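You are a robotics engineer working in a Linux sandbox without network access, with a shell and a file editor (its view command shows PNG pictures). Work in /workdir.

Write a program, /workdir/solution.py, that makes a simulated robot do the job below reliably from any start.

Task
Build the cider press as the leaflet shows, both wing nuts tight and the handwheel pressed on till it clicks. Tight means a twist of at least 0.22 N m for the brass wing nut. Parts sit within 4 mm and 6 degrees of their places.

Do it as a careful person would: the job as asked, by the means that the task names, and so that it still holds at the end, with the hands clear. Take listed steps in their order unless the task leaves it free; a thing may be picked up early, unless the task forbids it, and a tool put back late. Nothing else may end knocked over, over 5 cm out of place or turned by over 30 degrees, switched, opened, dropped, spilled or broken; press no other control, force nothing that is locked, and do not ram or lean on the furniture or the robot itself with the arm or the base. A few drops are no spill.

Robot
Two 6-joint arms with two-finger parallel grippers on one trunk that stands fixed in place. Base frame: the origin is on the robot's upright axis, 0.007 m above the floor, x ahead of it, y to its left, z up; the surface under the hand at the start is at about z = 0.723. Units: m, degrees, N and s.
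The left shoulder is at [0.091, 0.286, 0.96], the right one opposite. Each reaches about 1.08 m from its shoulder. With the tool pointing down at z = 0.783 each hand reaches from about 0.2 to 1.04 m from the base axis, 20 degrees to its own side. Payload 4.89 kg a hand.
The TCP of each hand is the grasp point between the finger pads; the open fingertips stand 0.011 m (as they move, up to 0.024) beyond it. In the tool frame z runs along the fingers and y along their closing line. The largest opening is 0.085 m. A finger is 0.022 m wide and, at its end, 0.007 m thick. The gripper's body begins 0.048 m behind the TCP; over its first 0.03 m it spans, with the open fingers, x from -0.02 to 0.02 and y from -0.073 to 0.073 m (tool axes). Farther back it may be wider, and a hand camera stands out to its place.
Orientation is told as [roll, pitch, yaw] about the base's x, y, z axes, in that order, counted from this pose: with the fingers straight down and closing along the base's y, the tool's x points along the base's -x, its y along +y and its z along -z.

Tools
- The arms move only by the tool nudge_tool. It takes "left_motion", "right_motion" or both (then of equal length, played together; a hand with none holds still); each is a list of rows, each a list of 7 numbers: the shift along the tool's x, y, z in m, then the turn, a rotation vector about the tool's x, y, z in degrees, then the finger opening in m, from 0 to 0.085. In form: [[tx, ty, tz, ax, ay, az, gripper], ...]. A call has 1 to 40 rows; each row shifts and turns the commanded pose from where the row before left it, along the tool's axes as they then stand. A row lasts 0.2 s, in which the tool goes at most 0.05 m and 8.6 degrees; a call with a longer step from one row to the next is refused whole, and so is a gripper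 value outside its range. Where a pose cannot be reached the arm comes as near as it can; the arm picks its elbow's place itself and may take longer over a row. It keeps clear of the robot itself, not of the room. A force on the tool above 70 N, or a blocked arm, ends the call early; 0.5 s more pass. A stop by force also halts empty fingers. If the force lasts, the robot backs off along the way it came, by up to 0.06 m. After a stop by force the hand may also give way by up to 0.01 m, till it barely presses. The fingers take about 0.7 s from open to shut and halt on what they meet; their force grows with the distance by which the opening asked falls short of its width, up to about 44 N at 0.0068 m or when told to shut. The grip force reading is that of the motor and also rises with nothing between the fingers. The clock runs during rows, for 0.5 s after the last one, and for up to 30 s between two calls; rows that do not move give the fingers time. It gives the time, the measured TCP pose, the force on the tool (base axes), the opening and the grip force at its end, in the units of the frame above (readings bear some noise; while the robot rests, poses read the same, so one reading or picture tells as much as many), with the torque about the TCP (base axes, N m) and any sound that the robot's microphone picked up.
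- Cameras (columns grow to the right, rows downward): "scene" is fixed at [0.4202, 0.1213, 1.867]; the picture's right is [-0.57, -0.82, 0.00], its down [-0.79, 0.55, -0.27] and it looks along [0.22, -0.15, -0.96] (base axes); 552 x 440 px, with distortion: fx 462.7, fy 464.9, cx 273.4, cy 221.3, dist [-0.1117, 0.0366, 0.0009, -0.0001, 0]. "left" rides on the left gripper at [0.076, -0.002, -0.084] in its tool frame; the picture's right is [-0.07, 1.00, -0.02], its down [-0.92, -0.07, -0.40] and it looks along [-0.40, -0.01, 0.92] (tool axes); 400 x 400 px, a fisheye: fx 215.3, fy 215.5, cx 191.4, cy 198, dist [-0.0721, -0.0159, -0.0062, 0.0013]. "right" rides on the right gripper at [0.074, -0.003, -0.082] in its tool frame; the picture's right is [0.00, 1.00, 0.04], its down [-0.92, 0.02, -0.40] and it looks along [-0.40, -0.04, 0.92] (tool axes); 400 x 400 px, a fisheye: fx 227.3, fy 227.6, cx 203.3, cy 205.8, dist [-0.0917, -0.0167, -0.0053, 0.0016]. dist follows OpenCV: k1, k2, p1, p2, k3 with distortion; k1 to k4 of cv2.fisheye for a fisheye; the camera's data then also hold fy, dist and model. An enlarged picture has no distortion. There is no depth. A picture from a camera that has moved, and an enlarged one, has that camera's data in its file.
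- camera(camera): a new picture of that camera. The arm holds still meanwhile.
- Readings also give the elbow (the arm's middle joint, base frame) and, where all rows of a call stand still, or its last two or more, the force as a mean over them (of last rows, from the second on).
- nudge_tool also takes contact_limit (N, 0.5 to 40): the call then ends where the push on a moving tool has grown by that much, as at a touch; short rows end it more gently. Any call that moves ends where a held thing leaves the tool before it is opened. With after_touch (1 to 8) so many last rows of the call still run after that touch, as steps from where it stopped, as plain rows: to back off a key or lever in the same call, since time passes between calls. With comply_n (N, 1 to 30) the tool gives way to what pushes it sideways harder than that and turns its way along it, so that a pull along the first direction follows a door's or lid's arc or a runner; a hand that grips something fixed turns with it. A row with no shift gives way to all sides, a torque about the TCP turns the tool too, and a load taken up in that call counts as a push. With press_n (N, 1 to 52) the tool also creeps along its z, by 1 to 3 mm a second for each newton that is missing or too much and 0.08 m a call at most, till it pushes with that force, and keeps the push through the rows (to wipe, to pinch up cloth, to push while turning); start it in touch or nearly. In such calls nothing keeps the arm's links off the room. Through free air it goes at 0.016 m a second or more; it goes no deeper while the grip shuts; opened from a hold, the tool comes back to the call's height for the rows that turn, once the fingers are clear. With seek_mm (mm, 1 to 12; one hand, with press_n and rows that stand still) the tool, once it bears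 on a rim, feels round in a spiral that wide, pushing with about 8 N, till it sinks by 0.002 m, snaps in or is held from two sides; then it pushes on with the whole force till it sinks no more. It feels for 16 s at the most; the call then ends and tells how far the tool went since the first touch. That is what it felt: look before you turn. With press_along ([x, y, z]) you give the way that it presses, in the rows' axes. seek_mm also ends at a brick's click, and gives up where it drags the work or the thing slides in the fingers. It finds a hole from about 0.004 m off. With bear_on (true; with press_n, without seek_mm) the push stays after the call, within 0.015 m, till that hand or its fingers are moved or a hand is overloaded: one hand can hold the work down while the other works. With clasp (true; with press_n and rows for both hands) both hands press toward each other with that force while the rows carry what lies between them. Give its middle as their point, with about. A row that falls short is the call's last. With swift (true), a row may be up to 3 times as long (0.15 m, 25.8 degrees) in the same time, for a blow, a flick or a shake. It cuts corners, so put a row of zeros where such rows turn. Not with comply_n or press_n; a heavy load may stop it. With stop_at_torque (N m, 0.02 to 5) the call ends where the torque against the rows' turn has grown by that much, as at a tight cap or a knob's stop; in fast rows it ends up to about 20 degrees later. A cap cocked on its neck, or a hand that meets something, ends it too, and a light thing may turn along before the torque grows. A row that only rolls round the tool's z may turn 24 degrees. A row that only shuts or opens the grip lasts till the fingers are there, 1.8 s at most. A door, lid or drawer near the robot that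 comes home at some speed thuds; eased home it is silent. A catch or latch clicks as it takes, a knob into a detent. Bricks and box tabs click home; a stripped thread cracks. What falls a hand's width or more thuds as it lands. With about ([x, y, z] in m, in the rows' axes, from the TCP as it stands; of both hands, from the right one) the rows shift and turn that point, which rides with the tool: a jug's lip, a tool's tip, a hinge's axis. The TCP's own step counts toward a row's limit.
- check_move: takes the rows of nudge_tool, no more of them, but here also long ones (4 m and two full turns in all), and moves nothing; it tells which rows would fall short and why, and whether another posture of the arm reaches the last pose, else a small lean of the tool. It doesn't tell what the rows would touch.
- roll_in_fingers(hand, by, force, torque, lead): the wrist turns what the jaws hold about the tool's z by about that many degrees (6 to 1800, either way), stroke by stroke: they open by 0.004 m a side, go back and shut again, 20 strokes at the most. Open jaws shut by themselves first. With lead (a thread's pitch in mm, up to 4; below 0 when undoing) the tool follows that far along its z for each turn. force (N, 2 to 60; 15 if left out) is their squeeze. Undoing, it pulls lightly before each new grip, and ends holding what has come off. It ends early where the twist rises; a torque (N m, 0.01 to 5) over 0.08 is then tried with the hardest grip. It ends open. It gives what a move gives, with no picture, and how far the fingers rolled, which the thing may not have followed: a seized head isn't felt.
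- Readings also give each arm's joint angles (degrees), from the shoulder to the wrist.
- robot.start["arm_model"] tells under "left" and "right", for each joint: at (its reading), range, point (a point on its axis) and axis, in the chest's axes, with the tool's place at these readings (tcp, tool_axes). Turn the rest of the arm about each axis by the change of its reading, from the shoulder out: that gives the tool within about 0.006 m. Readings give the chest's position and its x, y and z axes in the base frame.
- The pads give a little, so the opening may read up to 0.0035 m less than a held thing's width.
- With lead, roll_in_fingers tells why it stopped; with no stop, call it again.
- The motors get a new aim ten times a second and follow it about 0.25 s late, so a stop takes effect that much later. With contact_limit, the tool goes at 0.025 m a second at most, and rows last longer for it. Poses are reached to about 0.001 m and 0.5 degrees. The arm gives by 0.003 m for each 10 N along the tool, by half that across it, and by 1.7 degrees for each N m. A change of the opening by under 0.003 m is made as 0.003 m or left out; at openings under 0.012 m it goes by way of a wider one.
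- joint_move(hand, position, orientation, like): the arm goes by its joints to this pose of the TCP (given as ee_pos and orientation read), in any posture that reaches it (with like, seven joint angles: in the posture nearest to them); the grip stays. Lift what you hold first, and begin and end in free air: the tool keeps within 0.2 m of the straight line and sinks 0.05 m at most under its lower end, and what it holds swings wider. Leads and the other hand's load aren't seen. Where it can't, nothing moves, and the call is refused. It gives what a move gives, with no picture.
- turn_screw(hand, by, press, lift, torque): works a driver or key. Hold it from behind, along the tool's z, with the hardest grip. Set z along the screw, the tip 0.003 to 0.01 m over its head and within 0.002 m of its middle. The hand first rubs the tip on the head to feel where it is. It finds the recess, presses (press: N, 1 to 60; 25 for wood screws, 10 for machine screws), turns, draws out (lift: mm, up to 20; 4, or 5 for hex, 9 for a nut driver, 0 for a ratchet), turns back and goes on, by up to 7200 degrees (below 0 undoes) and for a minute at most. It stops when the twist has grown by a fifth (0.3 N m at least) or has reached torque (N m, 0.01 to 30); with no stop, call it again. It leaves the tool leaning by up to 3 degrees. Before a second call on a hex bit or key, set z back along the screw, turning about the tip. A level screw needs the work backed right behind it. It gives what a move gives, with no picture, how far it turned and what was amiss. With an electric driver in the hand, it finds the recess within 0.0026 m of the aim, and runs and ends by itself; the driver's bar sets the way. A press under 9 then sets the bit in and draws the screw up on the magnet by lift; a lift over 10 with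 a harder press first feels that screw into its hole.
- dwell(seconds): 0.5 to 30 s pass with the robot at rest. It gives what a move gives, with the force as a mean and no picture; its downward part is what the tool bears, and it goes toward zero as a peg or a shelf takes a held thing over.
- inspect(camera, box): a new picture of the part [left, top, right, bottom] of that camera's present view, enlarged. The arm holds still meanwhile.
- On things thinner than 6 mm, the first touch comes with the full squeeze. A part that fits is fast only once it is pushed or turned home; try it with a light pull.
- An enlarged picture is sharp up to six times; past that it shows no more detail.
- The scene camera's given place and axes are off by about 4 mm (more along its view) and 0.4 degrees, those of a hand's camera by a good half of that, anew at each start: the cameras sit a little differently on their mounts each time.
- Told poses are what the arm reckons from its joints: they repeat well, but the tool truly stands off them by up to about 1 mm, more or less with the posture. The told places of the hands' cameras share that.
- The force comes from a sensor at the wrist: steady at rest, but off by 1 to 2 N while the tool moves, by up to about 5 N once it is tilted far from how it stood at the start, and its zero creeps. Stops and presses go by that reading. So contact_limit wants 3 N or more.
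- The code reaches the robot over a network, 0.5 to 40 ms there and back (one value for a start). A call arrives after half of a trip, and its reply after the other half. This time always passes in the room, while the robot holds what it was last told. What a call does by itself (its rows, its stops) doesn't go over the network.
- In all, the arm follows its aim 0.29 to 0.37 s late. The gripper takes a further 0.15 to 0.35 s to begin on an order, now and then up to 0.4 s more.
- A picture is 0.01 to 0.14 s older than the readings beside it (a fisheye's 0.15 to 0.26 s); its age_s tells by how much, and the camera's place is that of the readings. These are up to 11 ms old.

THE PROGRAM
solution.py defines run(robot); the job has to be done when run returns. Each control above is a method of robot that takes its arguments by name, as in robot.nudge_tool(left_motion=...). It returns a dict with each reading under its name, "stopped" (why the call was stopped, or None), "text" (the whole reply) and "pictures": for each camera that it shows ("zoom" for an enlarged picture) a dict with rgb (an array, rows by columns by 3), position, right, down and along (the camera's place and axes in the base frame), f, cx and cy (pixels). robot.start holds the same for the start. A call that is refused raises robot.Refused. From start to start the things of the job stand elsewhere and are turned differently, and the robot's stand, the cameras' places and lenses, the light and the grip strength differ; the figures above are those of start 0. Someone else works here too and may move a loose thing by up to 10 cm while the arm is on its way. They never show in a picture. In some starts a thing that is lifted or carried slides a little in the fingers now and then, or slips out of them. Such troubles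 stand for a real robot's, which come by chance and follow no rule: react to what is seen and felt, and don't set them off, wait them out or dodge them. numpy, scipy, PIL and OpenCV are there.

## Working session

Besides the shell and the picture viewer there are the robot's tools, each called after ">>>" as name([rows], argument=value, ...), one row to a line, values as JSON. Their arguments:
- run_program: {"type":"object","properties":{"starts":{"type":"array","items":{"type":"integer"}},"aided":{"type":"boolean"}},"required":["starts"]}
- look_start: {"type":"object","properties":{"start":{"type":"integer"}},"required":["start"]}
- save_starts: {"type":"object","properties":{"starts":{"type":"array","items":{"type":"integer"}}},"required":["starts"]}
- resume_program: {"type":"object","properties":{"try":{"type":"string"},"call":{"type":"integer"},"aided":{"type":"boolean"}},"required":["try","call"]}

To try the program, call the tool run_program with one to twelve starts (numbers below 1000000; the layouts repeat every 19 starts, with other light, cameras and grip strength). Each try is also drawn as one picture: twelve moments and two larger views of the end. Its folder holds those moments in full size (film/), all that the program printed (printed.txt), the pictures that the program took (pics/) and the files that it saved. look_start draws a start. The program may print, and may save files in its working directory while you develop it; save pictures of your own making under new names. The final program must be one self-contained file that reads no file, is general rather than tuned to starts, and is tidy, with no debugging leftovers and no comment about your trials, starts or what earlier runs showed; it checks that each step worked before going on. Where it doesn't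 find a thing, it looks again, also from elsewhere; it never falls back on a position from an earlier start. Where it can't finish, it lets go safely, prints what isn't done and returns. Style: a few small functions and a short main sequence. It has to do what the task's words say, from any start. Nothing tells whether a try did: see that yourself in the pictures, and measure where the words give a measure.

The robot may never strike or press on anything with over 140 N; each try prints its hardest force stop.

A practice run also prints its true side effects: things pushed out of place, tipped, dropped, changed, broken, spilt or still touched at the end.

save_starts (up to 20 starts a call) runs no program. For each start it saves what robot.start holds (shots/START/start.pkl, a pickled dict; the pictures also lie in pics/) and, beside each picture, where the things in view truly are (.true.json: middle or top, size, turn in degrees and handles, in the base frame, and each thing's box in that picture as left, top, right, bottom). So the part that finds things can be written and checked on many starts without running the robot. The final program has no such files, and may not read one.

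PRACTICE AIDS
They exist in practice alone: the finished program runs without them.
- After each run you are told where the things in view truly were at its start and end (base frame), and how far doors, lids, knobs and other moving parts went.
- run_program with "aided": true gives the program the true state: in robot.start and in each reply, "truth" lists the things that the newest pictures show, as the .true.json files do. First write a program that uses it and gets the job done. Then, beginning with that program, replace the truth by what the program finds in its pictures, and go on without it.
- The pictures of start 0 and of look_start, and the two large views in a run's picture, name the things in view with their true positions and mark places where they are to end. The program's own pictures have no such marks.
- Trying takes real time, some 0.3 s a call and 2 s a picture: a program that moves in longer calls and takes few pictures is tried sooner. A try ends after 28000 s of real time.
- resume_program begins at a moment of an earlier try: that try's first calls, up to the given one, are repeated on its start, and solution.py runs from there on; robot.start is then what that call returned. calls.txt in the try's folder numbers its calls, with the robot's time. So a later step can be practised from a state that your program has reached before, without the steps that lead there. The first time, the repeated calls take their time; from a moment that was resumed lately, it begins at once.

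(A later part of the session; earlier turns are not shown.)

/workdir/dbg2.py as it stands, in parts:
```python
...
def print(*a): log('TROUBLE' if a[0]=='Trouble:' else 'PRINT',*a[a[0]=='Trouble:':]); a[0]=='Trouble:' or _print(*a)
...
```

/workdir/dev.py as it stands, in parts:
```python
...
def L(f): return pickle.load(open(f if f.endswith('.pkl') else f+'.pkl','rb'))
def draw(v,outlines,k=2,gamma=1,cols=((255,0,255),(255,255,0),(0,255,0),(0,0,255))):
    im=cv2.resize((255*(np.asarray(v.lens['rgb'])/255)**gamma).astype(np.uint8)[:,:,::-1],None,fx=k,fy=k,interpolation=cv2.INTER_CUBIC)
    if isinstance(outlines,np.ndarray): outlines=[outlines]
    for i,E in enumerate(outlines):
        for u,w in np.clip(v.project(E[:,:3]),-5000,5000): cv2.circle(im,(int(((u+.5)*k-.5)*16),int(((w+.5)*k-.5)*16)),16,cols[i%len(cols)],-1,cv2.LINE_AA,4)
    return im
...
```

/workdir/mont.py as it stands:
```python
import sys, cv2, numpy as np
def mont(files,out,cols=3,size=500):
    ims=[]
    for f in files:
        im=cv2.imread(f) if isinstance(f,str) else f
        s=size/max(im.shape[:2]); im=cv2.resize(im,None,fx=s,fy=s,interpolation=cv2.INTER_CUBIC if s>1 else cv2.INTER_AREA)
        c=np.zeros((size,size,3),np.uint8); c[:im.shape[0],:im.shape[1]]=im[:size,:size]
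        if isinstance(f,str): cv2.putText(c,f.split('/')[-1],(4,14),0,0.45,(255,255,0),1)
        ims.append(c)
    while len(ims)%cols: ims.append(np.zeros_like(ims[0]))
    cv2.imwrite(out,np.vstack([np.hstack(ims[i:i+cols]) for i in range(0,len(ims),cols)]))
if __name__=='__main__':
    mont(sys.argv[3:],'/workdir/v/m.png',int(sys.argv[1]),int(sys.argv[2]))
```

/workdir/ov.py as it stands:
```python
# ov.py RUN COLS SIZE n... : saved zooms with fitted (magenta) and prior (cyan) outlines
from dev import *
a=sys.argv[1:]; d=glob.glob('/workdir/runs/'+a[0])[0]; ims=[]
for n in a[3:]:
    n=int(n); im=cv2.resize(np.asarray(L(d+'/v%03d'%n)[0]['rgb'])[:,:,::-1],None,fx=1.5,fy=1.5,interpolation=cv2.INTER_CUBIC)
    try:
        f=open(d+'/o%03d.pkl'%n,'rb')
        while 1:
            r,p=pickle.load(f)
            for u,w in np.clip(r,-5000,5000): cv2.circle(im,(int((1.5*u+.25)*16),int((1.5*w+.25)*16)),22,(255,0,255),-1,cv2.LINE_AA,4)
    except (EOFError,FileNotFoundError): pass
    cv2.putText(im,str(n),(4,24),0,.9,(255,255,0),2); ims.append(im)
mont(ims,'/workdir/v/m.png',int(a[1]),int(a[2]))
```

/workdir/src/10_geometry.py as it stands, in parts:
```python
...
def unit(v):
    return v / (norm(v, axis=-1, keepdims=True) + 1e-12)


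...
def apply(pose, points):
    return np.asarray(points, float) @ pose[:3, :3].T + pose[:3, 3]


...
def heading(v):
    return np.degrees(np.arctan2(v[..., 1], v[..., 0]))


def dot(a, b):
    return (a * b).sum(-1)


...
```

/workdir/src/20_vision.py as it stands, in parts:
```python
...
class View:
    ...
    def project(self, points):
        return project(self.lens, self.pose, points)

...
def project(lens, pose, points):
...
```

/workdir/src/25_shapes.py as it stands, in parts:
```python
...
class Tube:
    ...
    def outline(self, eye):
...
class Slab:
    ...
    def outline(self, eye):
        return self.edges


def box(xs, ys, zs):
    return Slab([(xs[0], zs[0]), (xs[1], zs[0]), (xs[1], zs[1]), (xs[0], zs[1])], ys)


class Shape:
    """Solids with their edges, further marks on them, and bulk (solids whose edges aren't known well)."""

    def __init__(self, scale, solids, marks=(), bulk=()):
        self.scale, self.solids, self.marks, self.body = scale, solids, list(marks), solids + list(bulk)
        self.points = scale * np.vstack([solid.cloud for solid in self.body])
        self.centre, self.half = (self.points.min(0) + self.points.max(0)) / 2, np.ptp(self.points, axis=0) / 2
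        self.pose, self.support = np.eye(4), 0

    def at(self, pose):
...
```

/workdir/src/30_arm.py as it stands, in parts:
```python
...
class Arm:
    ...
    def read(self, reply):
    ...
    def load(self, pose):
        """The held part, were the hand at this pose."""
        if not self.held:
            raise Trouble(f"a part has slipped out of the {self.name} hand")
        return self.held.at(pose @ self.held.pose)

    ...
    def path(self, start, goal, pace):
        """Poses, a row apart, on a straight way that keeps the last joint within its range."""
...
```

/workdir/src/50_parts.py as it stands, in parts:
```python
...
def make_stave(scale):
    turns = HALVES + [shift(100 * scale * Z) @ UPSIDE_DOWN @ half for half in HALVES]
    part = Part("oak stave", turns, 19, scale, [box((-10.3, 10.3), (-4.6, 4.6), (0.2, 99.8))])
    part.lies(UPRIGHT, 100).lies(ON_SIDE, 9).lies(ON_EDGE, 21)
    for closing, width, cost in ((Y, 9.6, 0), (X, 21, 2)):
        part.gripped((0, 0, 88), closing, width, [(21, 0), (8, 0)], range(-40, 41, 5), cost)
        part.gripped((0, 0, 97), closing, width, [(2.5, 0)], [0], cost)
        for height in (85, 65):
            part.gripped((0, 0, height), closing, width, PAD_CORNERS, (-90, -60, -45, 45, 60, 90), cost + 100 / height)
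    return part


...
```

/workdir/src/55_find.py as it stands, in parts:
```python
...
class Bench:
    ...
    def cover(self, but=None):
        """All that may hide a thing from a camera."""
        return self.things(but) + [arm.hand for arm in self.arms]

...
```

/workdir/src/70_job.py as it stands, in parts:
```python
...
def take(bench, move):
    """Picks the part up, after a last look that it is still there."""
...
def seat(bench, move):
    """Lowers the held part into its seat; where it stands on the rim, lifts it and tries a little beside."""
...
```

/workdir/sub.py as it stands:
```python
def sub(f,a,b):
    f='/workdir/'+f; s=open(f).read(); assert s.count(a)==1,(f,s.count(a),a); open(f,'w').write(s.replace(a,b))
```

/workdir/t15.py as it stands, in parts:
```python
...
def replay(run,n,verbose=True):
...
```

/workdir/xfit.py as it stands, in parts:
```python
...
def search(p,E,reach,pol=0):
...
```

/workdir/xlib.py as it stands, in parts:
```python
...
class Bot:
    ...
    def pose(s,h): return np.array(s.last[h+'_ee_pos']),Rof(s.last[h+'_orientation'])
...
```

View /workdir/v/m.png

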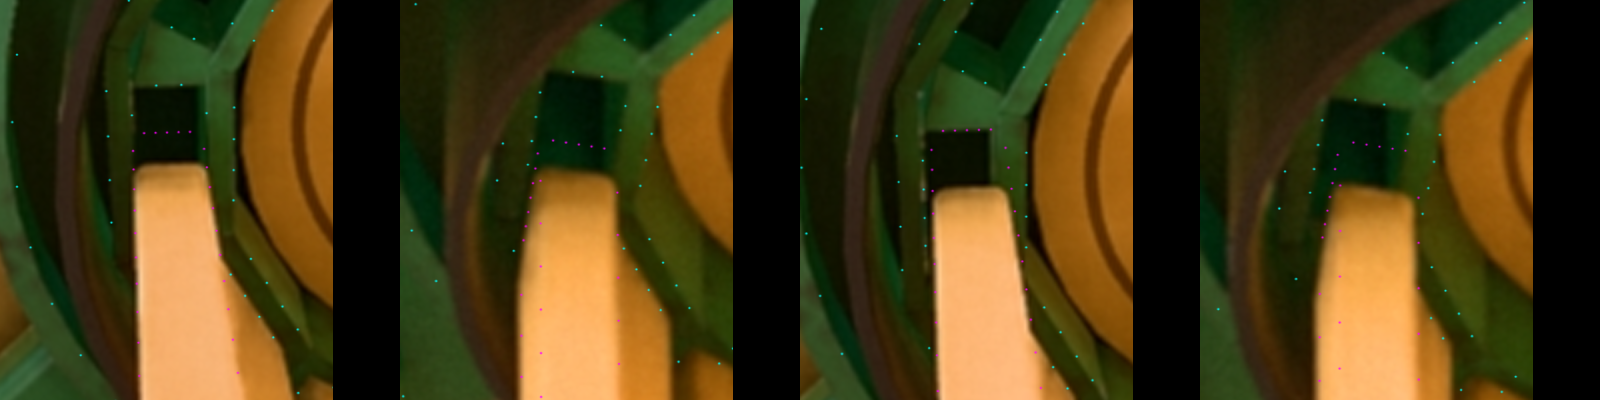

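```bash
cd /workdir && grep -v "base sup\|seated" runs/021_start101/log.txt | cut -c1-190 | sed -n 120,150p; export OMP_NUM_THREADS=1; python3 ov.py 021_start101 4 480 122 123 188 189 190 191 115 116; cp v/m.png v/m2.png
```

```text
  mv seat r #502 [721.7 -79.5 862. ] dz 25.8 F [ 0.4  0.4 -0.1] Tz 0.04 w 9.6 touch 
  meas 190 err [ 0.1  0.6 -0.1] held [ 0.6  0.2 -1.6 -0.1 -0.2  0.1] 0.77
  mv seat r #508 [721.3 -80.3 842.8] dz 8.2 F [ 0.5 -0.2  0.6] Tz 0.03 w 9.6 touch 
STEP 10 oak stave call 513 real 1225
  exam 194 sup 0.73 [ 0.3 -0.9  1. ] tilt 0
 plan left c9 w10/22 tilt 0/0 spin 82/-32 from [-26. 334.  -2.  -0.  -0. 103.] FINAL
  fit take 196 sup 0.90 [-0.7 -0.1 -0.2]
  mv take l #522 [759.8 291.9 836.5] dz -0.1 F [-2.1 -0.5 -0.4] Tz 0.01 w 9.6  
  meas 197 err [0.3 0.4 0.3] held [-0.7  0.  -1.3 -0.   0.6  0. ] 0.75
  mv seat l #529 [752.7  11.5 854.9] dz 7.9 F [-1.7 -0.4 -0.1] Tz 0.02 w 9.6 touch 
STEP 11 oak stave call 534 real 1274
  exam 201 sup 0.70 [ 0.7 -0.1  0.5] tilt 0
 plan right c8 w10/22 tilt 0/0 spin 89/98 from [  -8. -315.    0.   -0.    0.   89.] FINAL
  fit take 203 sup 0.94 [-0.6 -0.5 -0.4]
  mv take r #543 [ 729.7 -356.5  825. ] dz -0.4 F [ 0.  -0.1 -0.3] Tz 0.04 w 9.6  
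  meas 204 err [ 0.1  0.4 -0.2] held [-0.4 -0.  -0.9 -0.2  0.4 -0.2] 0.78
  mv seat r #550 [708.8 -53.5 843.3] dz 8.4 F [-0.1 -0.3  0.9] Tz 0.06 w 9.6 touch 
STEP 12 oak stave call 555 real 1322
TROUBLE the oak stave isn't where it was
  fit sweep 210 sup 0.31 [ 0.1 -0.2  0. ]
SWEEP 210 7 of 7 oa45[-68, -244, 26, 90] wi62[-43, 439, -1, 94] oa65[-106, 238, 8, 70] wi73[179, -204, 7, 92] sc60[165, 25, 45, 1]
STEP 12 oak stave call 602 real 1473
TROUBLE the oak stave isn't where it was
  fit sweep 232 sup 0.34 [ 0.1  0.1 -0. ]
SWEEP 232 7 of 7 oa54[-104, 240, 17, 89] wi59[-43, 439, -2, 93] oa63[-106, 238, 8, 71] wi75[179, -204, 7, 92]
STEP 12 oak stave call 648 real 1582
TROUBLE the oak stave isn't where it was
  fit sweep 254 sup 0.32 [-0.1  0.2  0. ]
SWEEP 254 7 of 7 oa42[-67, 281, 20, 95] oa50[-106, 237, 8, 71] wi61[-42, 439, -3, 94] wi78[179, -204, 7, 93]
STEP 12 oak stave call 694 real 1761
  exam 274 sup 0.59 [ 0.1 -0.1  0.5] tilt 70
```

View /workdir/v/m2.png

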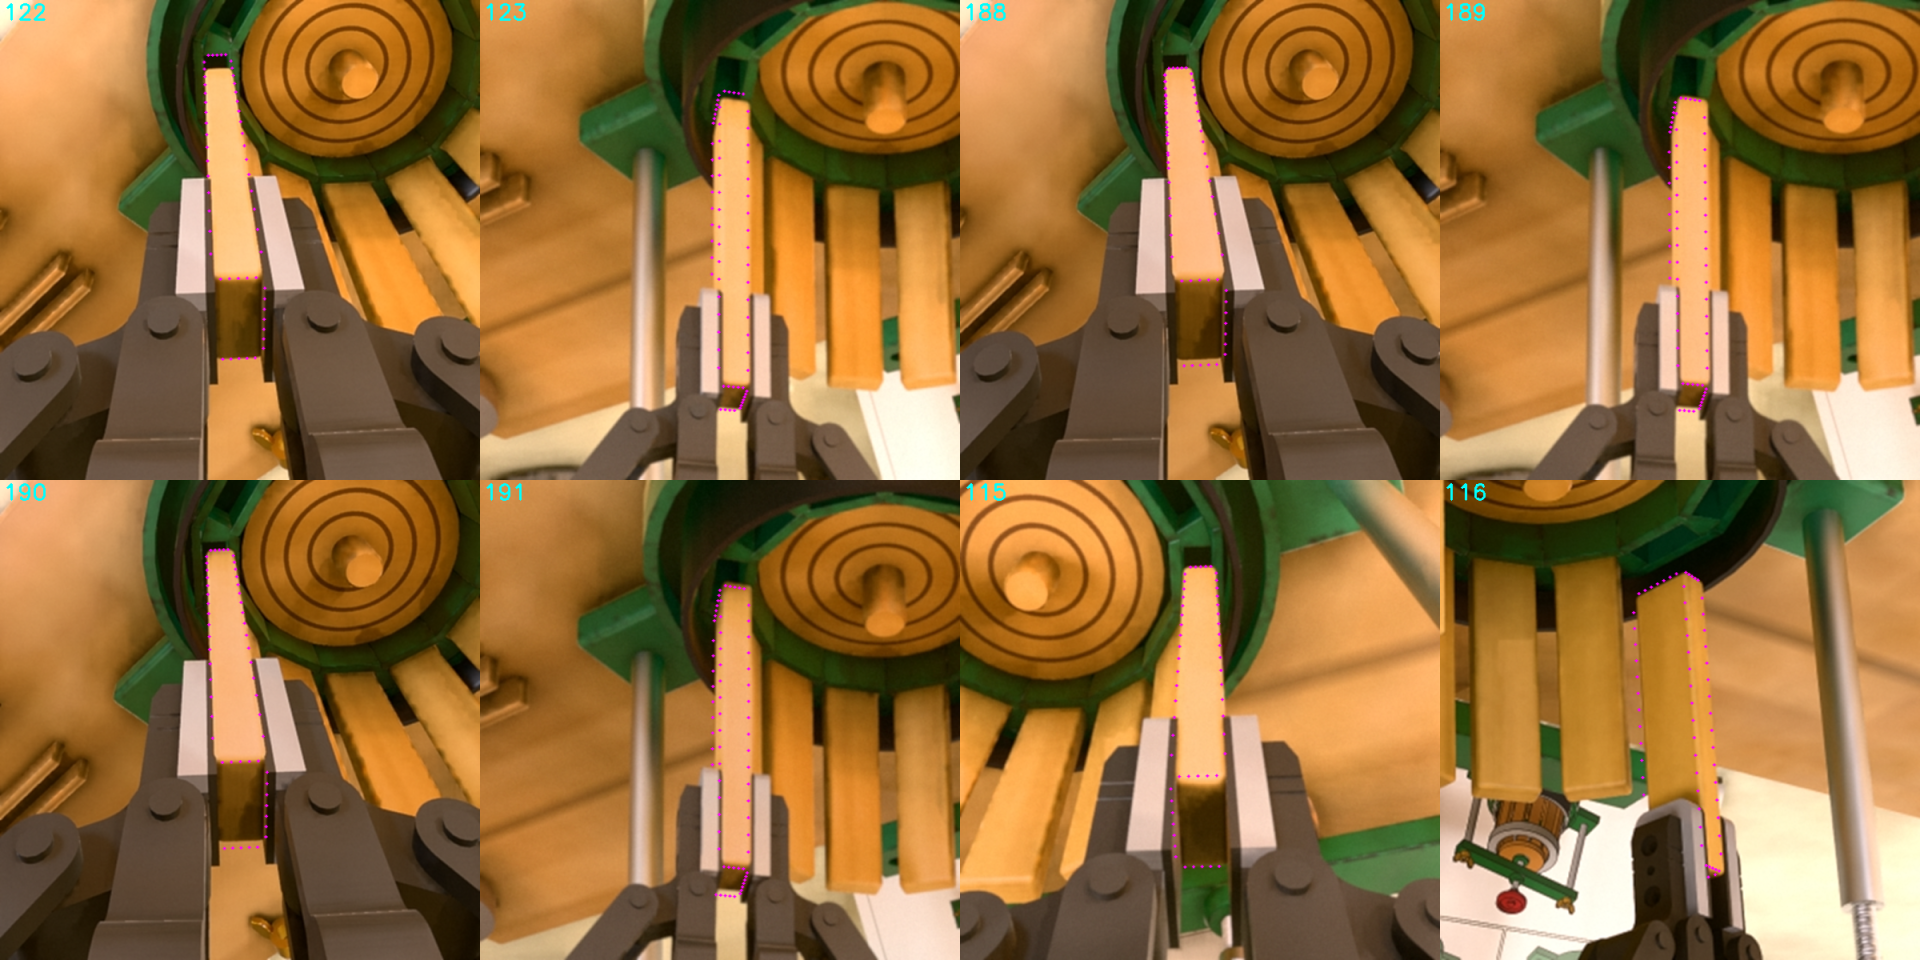

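```bash
cd /workdir && export OMP_NUM_THREADS=1; python3 t15.py 021_start101 122 188 115 | cut -c1-120; cat > t20.py <<'E'
from dev import *
from t15 import replay
ims=[]
for run,n in (('021_start101',115),('021_start101',71),('021_start101',188)):
    b,arm,views,e,(s,x)=replay(run,n,False); p=arm.load(e@arm.at)
    for v,d in zip(views,(x[:3],x[3:6])):
        v.pose[:3,3]+=d; im=draw(v,[p.outline(v,b.cover())],k=6)
        for z in (0,100):
            u,w=(6*v.project(apply(p.pose,[[0,0,z*p.scale]]))[0]); ims.append(cv2.getRectSubPix(im,(500,500),(float(u),float(w))))
    print(p.scale)
mont(ims,'v/m.png',4,450)
E
python3 t20.py
```

```text
    0.69 [ 0.2  0.6 -0.1  0.2 -0.5  0.6 -0.5  0.1 -0.6  0.   0.5  0.1]
    0.67 [ 0.2  0.7 -0.1  0.1 -0.6  0.5 -0.6  0.  -0.4  0.1  0.5  0.2]
    0.73 [ 0.2  0.5  0.1  0.3 -0.4  0.5  0.1 -0.   0.1  0.1  3.3 -0. ]
    0.46 [ 0.1  0.6 -0.1  0.3 -0.4  0.6  2.  -0.   2.6  0.1  1.5 -0. ]
122 [721.09 -79.83 878.05] obs [ 353.  -46. -168.] foot in tool [ 5.38 -0.14 92.31]
    0.69 [ 0.1  0.5 -0.3 -0.5 -0.1 -0.1  0.   0.1  0.2  0.1 -0.  -0. ]
    0.71 [ 0.1  0.6  0.2  0.2 -0.6  0.5 -0.1  0.1 -1.1  0.1  0.4  0. ]
    0.54 [ 0.1  0.5 -0.1  0.2 -0.5  0.6  2.   0.1  2.2  0.2  1.5  0.1]
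    0.54 [ 0.1  0.5 -0.1  0.3 -0.5  0.6  2.   0.1  2.2  0.2  1.5  0.1]
188 [721.5  -79.46 876.92] obs [ 352.  -46. -172.] foot in tool [ 0.64 -0.07 91.28]
    0.72 [ 0.3  0.1  0.2  0.3 -0.5 -0.2  0.2 -0.  -0.7 -0.4 -0.2 -0.2]
    0.73 [ 0.3  0.1  0.2  0.3 -0.5 -0.1  0.1 -0.  -0.7 -0.4 -0.2 -0.2]
    0.49 [ 0.4 -0.  -0.3  0.4 -0.7  0.1 -0.   0.1  4.8 -0.  -0.  -0.1]
    0.49 [ 0.4 -0.  -0.3  0.4 -0.6  0.1 -0.1  0.1  4.7 -0.   0.1 -0.1]
115 [782.28   9.76 890.91] obs [ 248. -328. -157.] foot in tool [ -0.15   0.66 104.72]
1.0140194954368464
1.0140194954368464
1.0140194954368464
```

View /workdir/v/m.png

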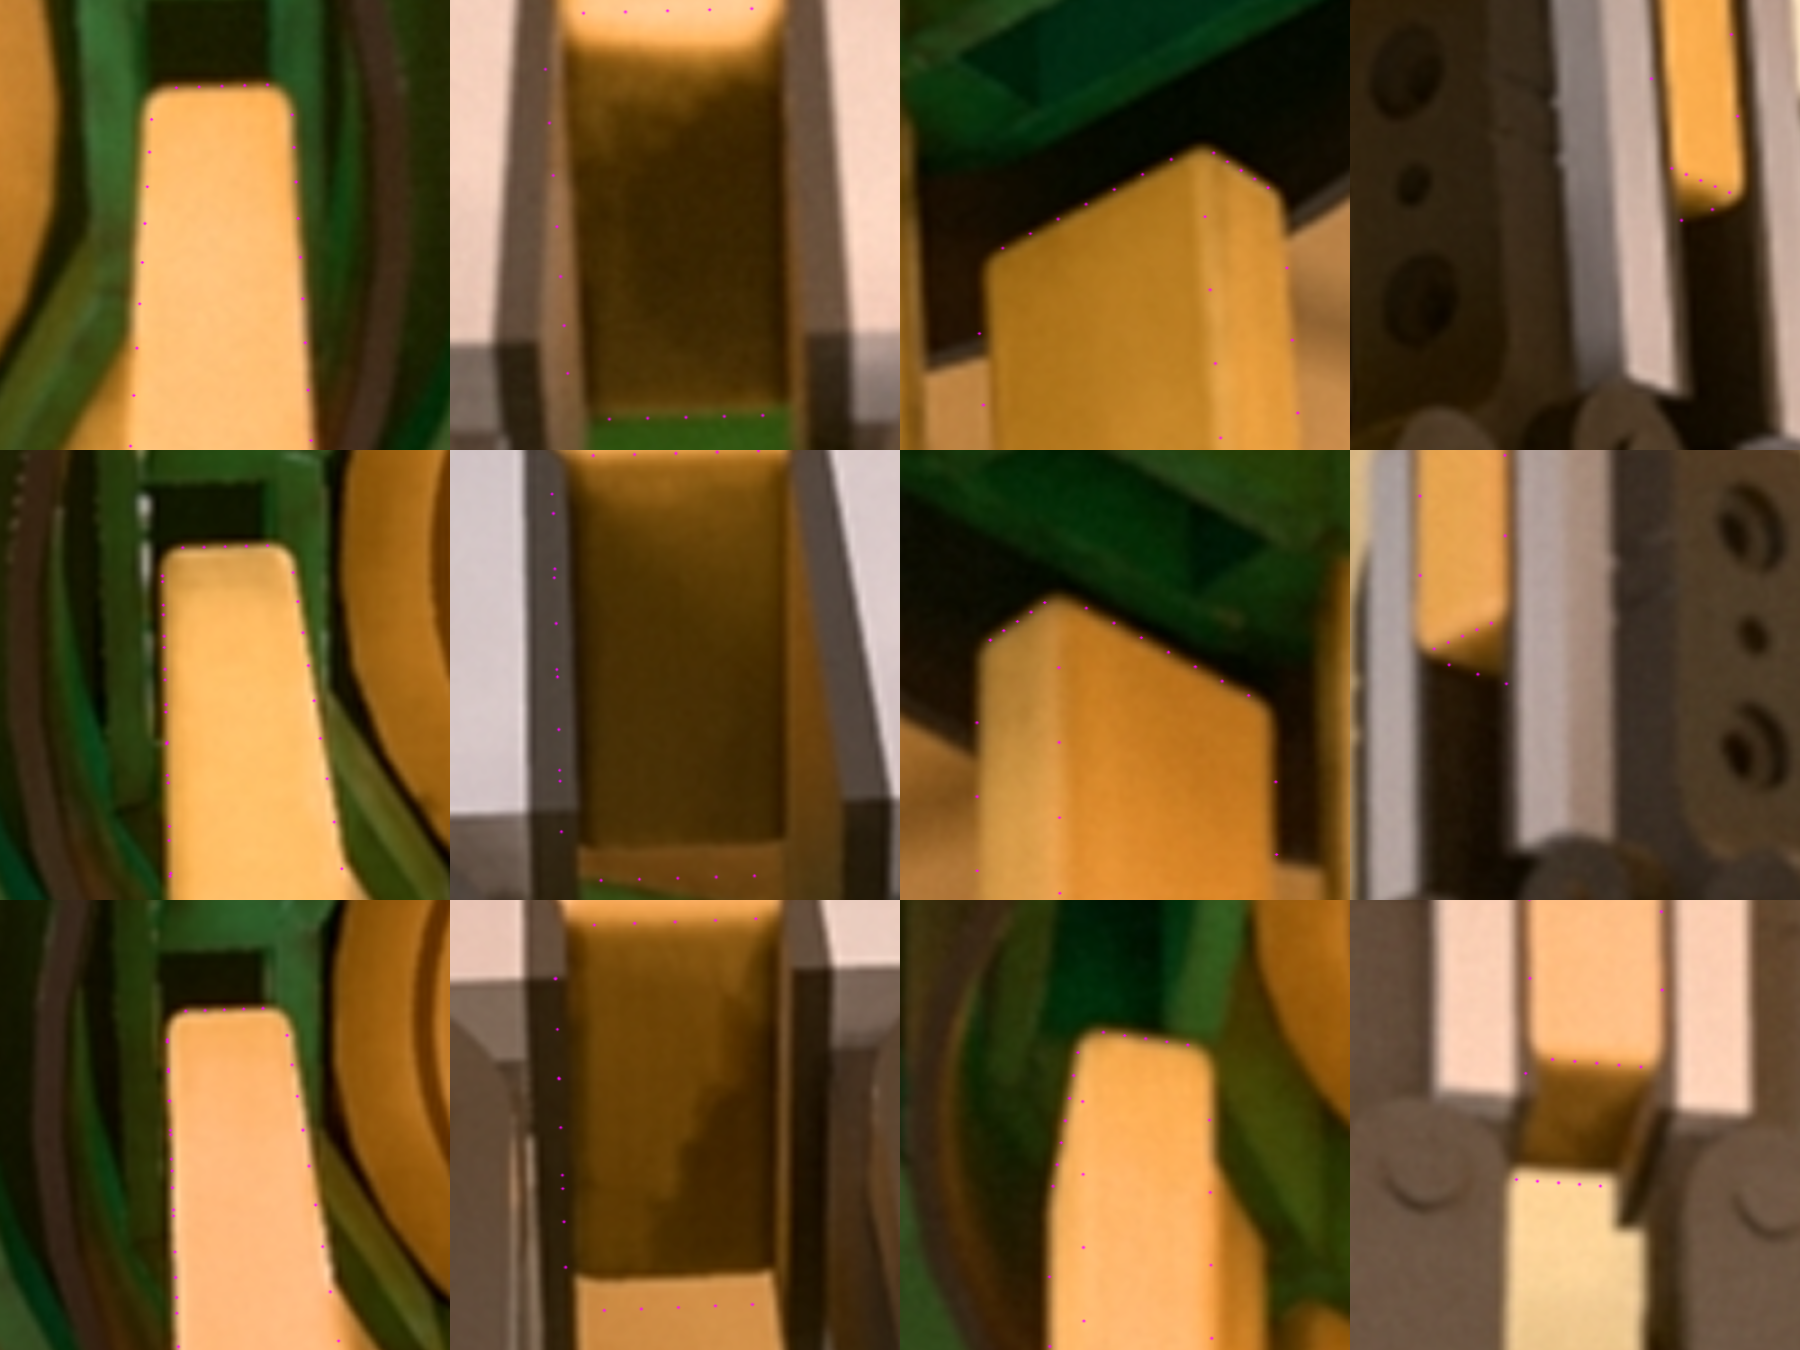

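```bash
cd /workdir && export OMP_NUM_THREADS=1; python3 - <<'E'
import json,glob
for f in sorted(glob.glob('shots/*/pics/*scene*.true.json'))[:4]:
    d=json.load(open(f)); d=d if isinstance(d,list) else d.get('things',d)
    print([ (t['name'],t.get('size')) for t in d if 'stave' in t['name']][:1])
E
python3 - <<'E'
import sys; sys.path.insert(0,'/workdir')
from sub import sub
sub('src/25_shapes.py','''class Shape:
''','''class Bar:
    """An upright box with rounded edges."""

    def __init__(self, size, radius):
        self.centre, self.core, self.radius = size[2] / 2 * Z, np.divide(size, 2) - radius, radius
        self.edges = box(*np.outer(self.core, (-1, 1))).edges
        self.cloud = box(*np.outer(self.core + 0.85 * radius, (-1, 1))).cloud + self.centre

    def gap(self, points):
        out = abs(points - self.centre) - self.core
        return norm(np.maximum(out, 0), axis=-1) + np.minimum(out.max(-1), 0) - 0.99 * self.radius

    def outline(self, eye):
        points, along = self.edges[:, :3], self.edges[:, 3:6]
        outward = unit(np.sign(points) * (abs(along) < 0.5))
        aside = unit(np.cross(along, eye - self.centre - points))
        aside *= np.sign(dot(aside, outward))[:, None]
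        grazed = (aside * outward >= 0).all(1, keepdims=True)
        return np.c_[self.centre + points + self.radius * np.where(grazed, aside, outward), self.edges[:, 3:]]


class Shape:
''')
sub('src/50_parts.py','[box((-10.3, 10.3), (-4.6, 4.6), (0.2, 99.8))]','[Bar((21, 9.6, 100), 1.5)]')
E
cat > t21.py <<'E'
# replay all measures of a run
from dev import *
from t15 import replay
import re
for run in sys.argv[1:]:
    log=open(f'runs/{run}/log.txt').read()
    for f in sorted(glob.glob(f'runs/{run}/m*.pkl')):
        n=int(f[-7:-4]); m=re.search(r'(fit take.*\n.*\n)?  meas %d .*\n  mv seat.*dz (\S+)'%n,log)
        if not m or not m.group(1): continue
        try: b,arm,views,e,(s,x)=replay(run,n,False)
        except Trouble as t: print(run[-3:],n,t); continue
        h0=L(f)[2]
        print(run[-3:],n,arm.held.name[:3],'%.2f'%s,x[:3].round(1),x[6:].round(1),'foot',(arm.held.pose-h0)[:3,3].round(1),'obs %.0f'%heading(apply(inv(arm.at),views[1].eye)),'dz',m.group(2))
E
python3 t21.py 021_start101 021_start102 021_start103
```

```text
[('oak stave', [0.021, 0.01, 0.102])]
[('oak stave', [0.021, 0.01, 0.101])]
[('oak stave', [0.021, 0.009, 0.099])]
[('oak stave', [0.021, 0.01, 0.101])]
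101 36 bla 0.82 [0.7 0.4 0.9] [-0.7 -0.1 -1.3  1.1 -0.4  0.1] foot [-1.2 -1.   0. ] obs -74 dz 8.2
101 43 dra 0.83 [-0.7  1.2  0.9] [ 0.4  0.2 -0.5  0.  -0.2 -0. ] foot [ 0.3  0.1 -0.5] obs -48 dz 9.2
101 50 oak 0.77 [-0.4  1.   0.2] [ 1.   0.  -0.  -0.1 -0.6 -0.3] foot [ 0.1  0.1 -0. ] obs -78 dz 8.5
101 57 oak 0.69 [-0.4  1.4 -0.1] [ 0.1  0.1 -0.3 -0.1 -0.2 -0.1] foot [-0.2  0.3 -0.3] obs -103 dz 8.2
101 64 oak 0.70 [-0.6  0.6  0.2] [-0.5  0.1 -1.   0.1 -0.2  0.2] foot [-0.9  0.  -1. ] obs 129 dz 7.4
101 71 oak 0.81 [-0.6  0.7 -0.1] [ 0.2  0.   0.1 -0.2 -0.2  0.3] foot [-0.2  0.4  0.1] obs 50 dz 8.0
101 78 oak 0.67 [-0.7  0.5  0.6] [-0.8  0.1  0.2  0.2  0.1  0.1] foot [-0.6 -0.2  0.2] obs 101 dz 7.9
101 85 oak 0.77 [-0.   0.1 -0.1] [-0.3  0.  -0.4 -0.1  0.4 -0. ] foot [ 0.4  0.2 -0.4] obs 23 dz 6.5
101 115 oak 0.70 [0.3 0.1 0. ] [ 0.   0.1 -1.1 -0.1  0.1  0.2] foot [ 0.2  0.3 -1.1] obs -53 dz 7.7
101 122 oak 0.80 [ 0.2  0.5 -0. ] [ 0.2 -0.1 -0.4  0.   3.5 -0.3] foot [ 5.8 -0.1 -0.6] obs -7 dz 26.4
101 188 oak 0.71 [ 0.1  0.5 -0.3] [-1.1  0.   0.1  0.   0.9 -0.1] foot [ 0.3 -0.   0.1] obs -8 dz 25.8
101 197 oak 0.78 [0.2 0.4 0.2] [-0.7  0.1 -1.7 -0.   0.7  0.1] foot [ 0.7  0.2 -1.7] obs -26 dz 7.9
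101 204 oak 0.78 [ 0.1  0.4 -0.3] [-0.5  0.1 -1.3 -0.   0.7  0.3] foot [ 0.6  0.1 -1.3] obs -39 dz 8.4
101 280 oak 0.81 [0.  0.6 0.4] [-0.9  0.2 -1.4 -0.   0.7  0.2] foot [ 0.2  0.3 -1.4] obs 4 dz 8.9
102 36 bla 0.82 [-0.   0.   0.7] [-0.3 -0.2 -0.7  1.2 -0.1  0. ] foot [-0.4 -1.2  0.7] obs -82 dz 7.5
102 43 dra 0.80 [-1.1 -0.3  0.4] [ 0.3 -0.  -0.1  0.1  0.   0. ] foot [ 0.3 -0.1 -0.1] obs -60 dz 9.5
102 50 oak 0.80 [-0.5 -0.6  0.5] [-0.4  0.1  0.6  0.1  0.4 -0.1] foot [ 0.3 -0.1  0.6] obs 96 dz 8.9
102 57 oak 0.85 [-0.8 -0.8  0.2] [ 1.3  0.   1.6  0.1 -0.4 -0. ] foot [ 0.7 -0.2  1.6] obs 69 dz 9.0
102 64 oak 0.79 [-0.4 -0.3  0.2] [-0.5  0.  -0.2  0.2  0.8  0. ] foot [ 0.8 -0.4 -0.1] obs -56 dz 8.6
102 71 oak 0.83 [-0.4 -0.3  0.6] [ 0.1  0.  -1.   0.1 -0.7  0.1] foot [-1.  -0.2 -1. ] obs -137 dz 27.2
102 80 oak 0.80 [-0.  -0.1 -0.2] [-1.4  0.   2.5  0.1  0.9 -0.2] foot [ 0.2 -0.2  2.5] obs -31 dz 8.6
102 87 oak 0.87 [ 0.   0.2 -0. ] [-0.6 -0.1 -0.7  0.   0.3 -0.1] foot [-0.  -0.2 -0.7] obs 69 dz 8.1
102 94 oak 0.80 [-0.1 -0.2 -0.1] [-1.1  0.   0.   0.   0.4 -0.2] foot [-0.5 -0.   0. ] obs -2 dz 8.0
102 101 oak 0.86 [0.2 0.2 0.1] [-0.6 -0.1 -0.4  0.1  0.5  0.3] foot [ 0.3 -0.3 -0.4] obs 40 dz 8.0
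102 108 oak 0.79 [-0.6  0.1  0.1] [ 0.2 -0.  -1.2 -0.   0.4 -0. ] foot [ 0.8  0.  -1.2] obs 94 dz 8.3
102 115 oak 0.78 [-0.3  0.  -0.1] [-0.3 -0.  -0.8 -0.   0.1 -0.7] foot [-0.1 -0.  -0.8] obs 12 dz 8.3
102 122 oak 0.76 [-0.1  0.   0.1] [ 0.4 -0.1 -1.2  0.1 -0.3  0.1] foot [-0.  -0.2 -1.2] obs -51 dz 8.3
102 129 oak 0.78 [0.2 0.2 0. ] [ 0.3 -0.1 -1.1  0.2  0.2 -0.2] foot [ 0.5 -0.4 -1.2] obs -88 dz 8.0
102 136 ste 0.71 [ 0.4  0.5 -0.3] [-0.2 -0.1 -0.1 -0.1 -0.2  0. ] foot [-0.3 -0.  -0.2] obs 12 dz 7.9
102 143 scr 0.70 [ 0.3 -0.  -0. ] [ 0.3 -0.1  0.6  0.  -0.2 -0.4] foot [0.1 0.1 0.5] obs 90 dz 8.3
102 153 win 0.81 [-0.3 -0.6 -0.4] [-0.1 -0.1 -0.3 -0.   0.3  0.2] foot [ 0.1 -0.1 -0.3] obs 48 dz 10.2
102 164 win 0.75 [-0.2 -0.1 -0.2] [-0.6 -0.   3.1  0.1  0.6  0.1] foot [-0.3 -0.1  3.1] obs 156 dz 10.1
102 172 han 0.72 [-0.2 -0.1 -0. ] [ 0.8 -0.1 -0.2  0.2 -2.  -0. ] foot [-0.2 -0.2  0. ] obs 53 dz 12.7
103 36 bla 0.86 [-0.3  0.   0.9] [-0.3  0.4  1.1 -1.  -0.2 -0.2] foot [-0.7  1.2  2.4] obs -15 dz 7.1
103 66 dra 0.80 [-0.2  0.1  1. ] [ 0.2  0.2 -0.4  0.2  0.2 -0. ] foot [ 0.4  0.1 -0.4] obs -48 dz 9.5
103 73 oak 0.81 [-0.1 -0.1  0.6] [ 1.2  0.1 -0.4 -0.  -0.6  0.2] foot [ 0.3  0.1 -0.4] obs 100 dz 8.3
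103 80 oak 0.86 [0.3 0.2 0.6] [ 1.2 -0.1 -1.1 -0.2 -0.3  0.1] foot [ 0.8  0.2 -1.1] obs 74 dz 8.3
103 87 oak 0.79 [0.8 0.1 0.3] [0.  0.2 0.2 0.1 2.  0. ] foot [3.2 0.  0.4] obs -53 dz 8.5
103 117 oak 0.81 [-0.4 -0.1  0.5] [ 1.  -0.1 -0.5 -0.1  0.3  0.4] foot [ 1.5  0.1 -0.5] obs -133 dz 8.6
103 124 oak 0.84 [0.5 0.  0.5] [-0.8  0.1 -1.8  0.   0.7 -0.2] foot [ 0.5  0.1 -1.8] obs -27 dz 7.8
103 154 oak 0.87 [-0.5  0.2  0.6] [ 1.  -0.  -1.8 -0.  -0.4  0.5] foot [ 0.4  0.1 -1.8] obs -160 dz 8.2
103 161 oak 0.71 [-0.8 -0.2 -0. ] [-0.3  0.  -0.6 -0.2 -0.3  0. ] foot [-0.8  0.3 -0.6] obs 68 dz 8.5
103 168 oak 0.81 [-0.5 -0.7 -0. ] [-1.2  0.  -0.9 -0.1  0.2  0.2] foot [-0.8  0.2 -0.9] obs 45 dz 26.9
103 181 oak 0.80 [-0.6 -0.2  0.4] [ 0.7  0.1 -1.5 -0.1 -0.2  0.1] foot [ 0.3  0.3 -1.5] obs 101 dz 9.1
103 188 oak 0.88 [-0.3 -0.9 -0. ] [-1.6 -0.  -0.8 -0.3  0.9 -0.1] foot [ 0.   0.4 -0.8] obs 17 dz 6.5
103 195 oak 0.72 [-0.3 -0.  -0.1] [-0.9  0.  -0.4  0.  -0.4  0.4] foot [-1.6 -0.  -0.4] obs -45 dz 7.1
103 205 oak 0.86 [-0.5 -0.3 -0.2] [-0.4 -0.1  0.5 -0.   0.3  0.2] foot [-0.  -0.   0.5] obs -77 dz 6.6
103 212 ste 0.71 [-0.3 -0.2 -0.4] [-2.   0.2  0.1 -0.4 -0.2  0.2] foot [-2.3  0.4 -0.3] obs 18 dz 7.2
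103 219 scr 0.74 [ 0.5 -0.2  0.2] [ 0.  -0.  -0.3 -0.4 -0.3 -0.2] foot [-0.4  0.5 -0.2] obs -52 dz 7.8
103 229 win 0.82 [0.6 0.  0.2] [-0.4 -0.  -1.5  0.2 -0.1  0.9] foot [-0.5 -0.1 -1.5] obs 47 dz 10.1
103 240 win 0.78 [-0.6 -0.   0.1] [ 1.9  0.1  2.1 -0.1 -2.9  0.1] foot [0.1 0.1 2.1] obs 156 dz 10.5
103 248 han 0.75 [ 0.2 -0.7  0.2] [ 0.1  0.1 -1.3  0.   1.8 -0. ] foot [ 1.   0.1 -1.5] obs 56 dz 9.0
```

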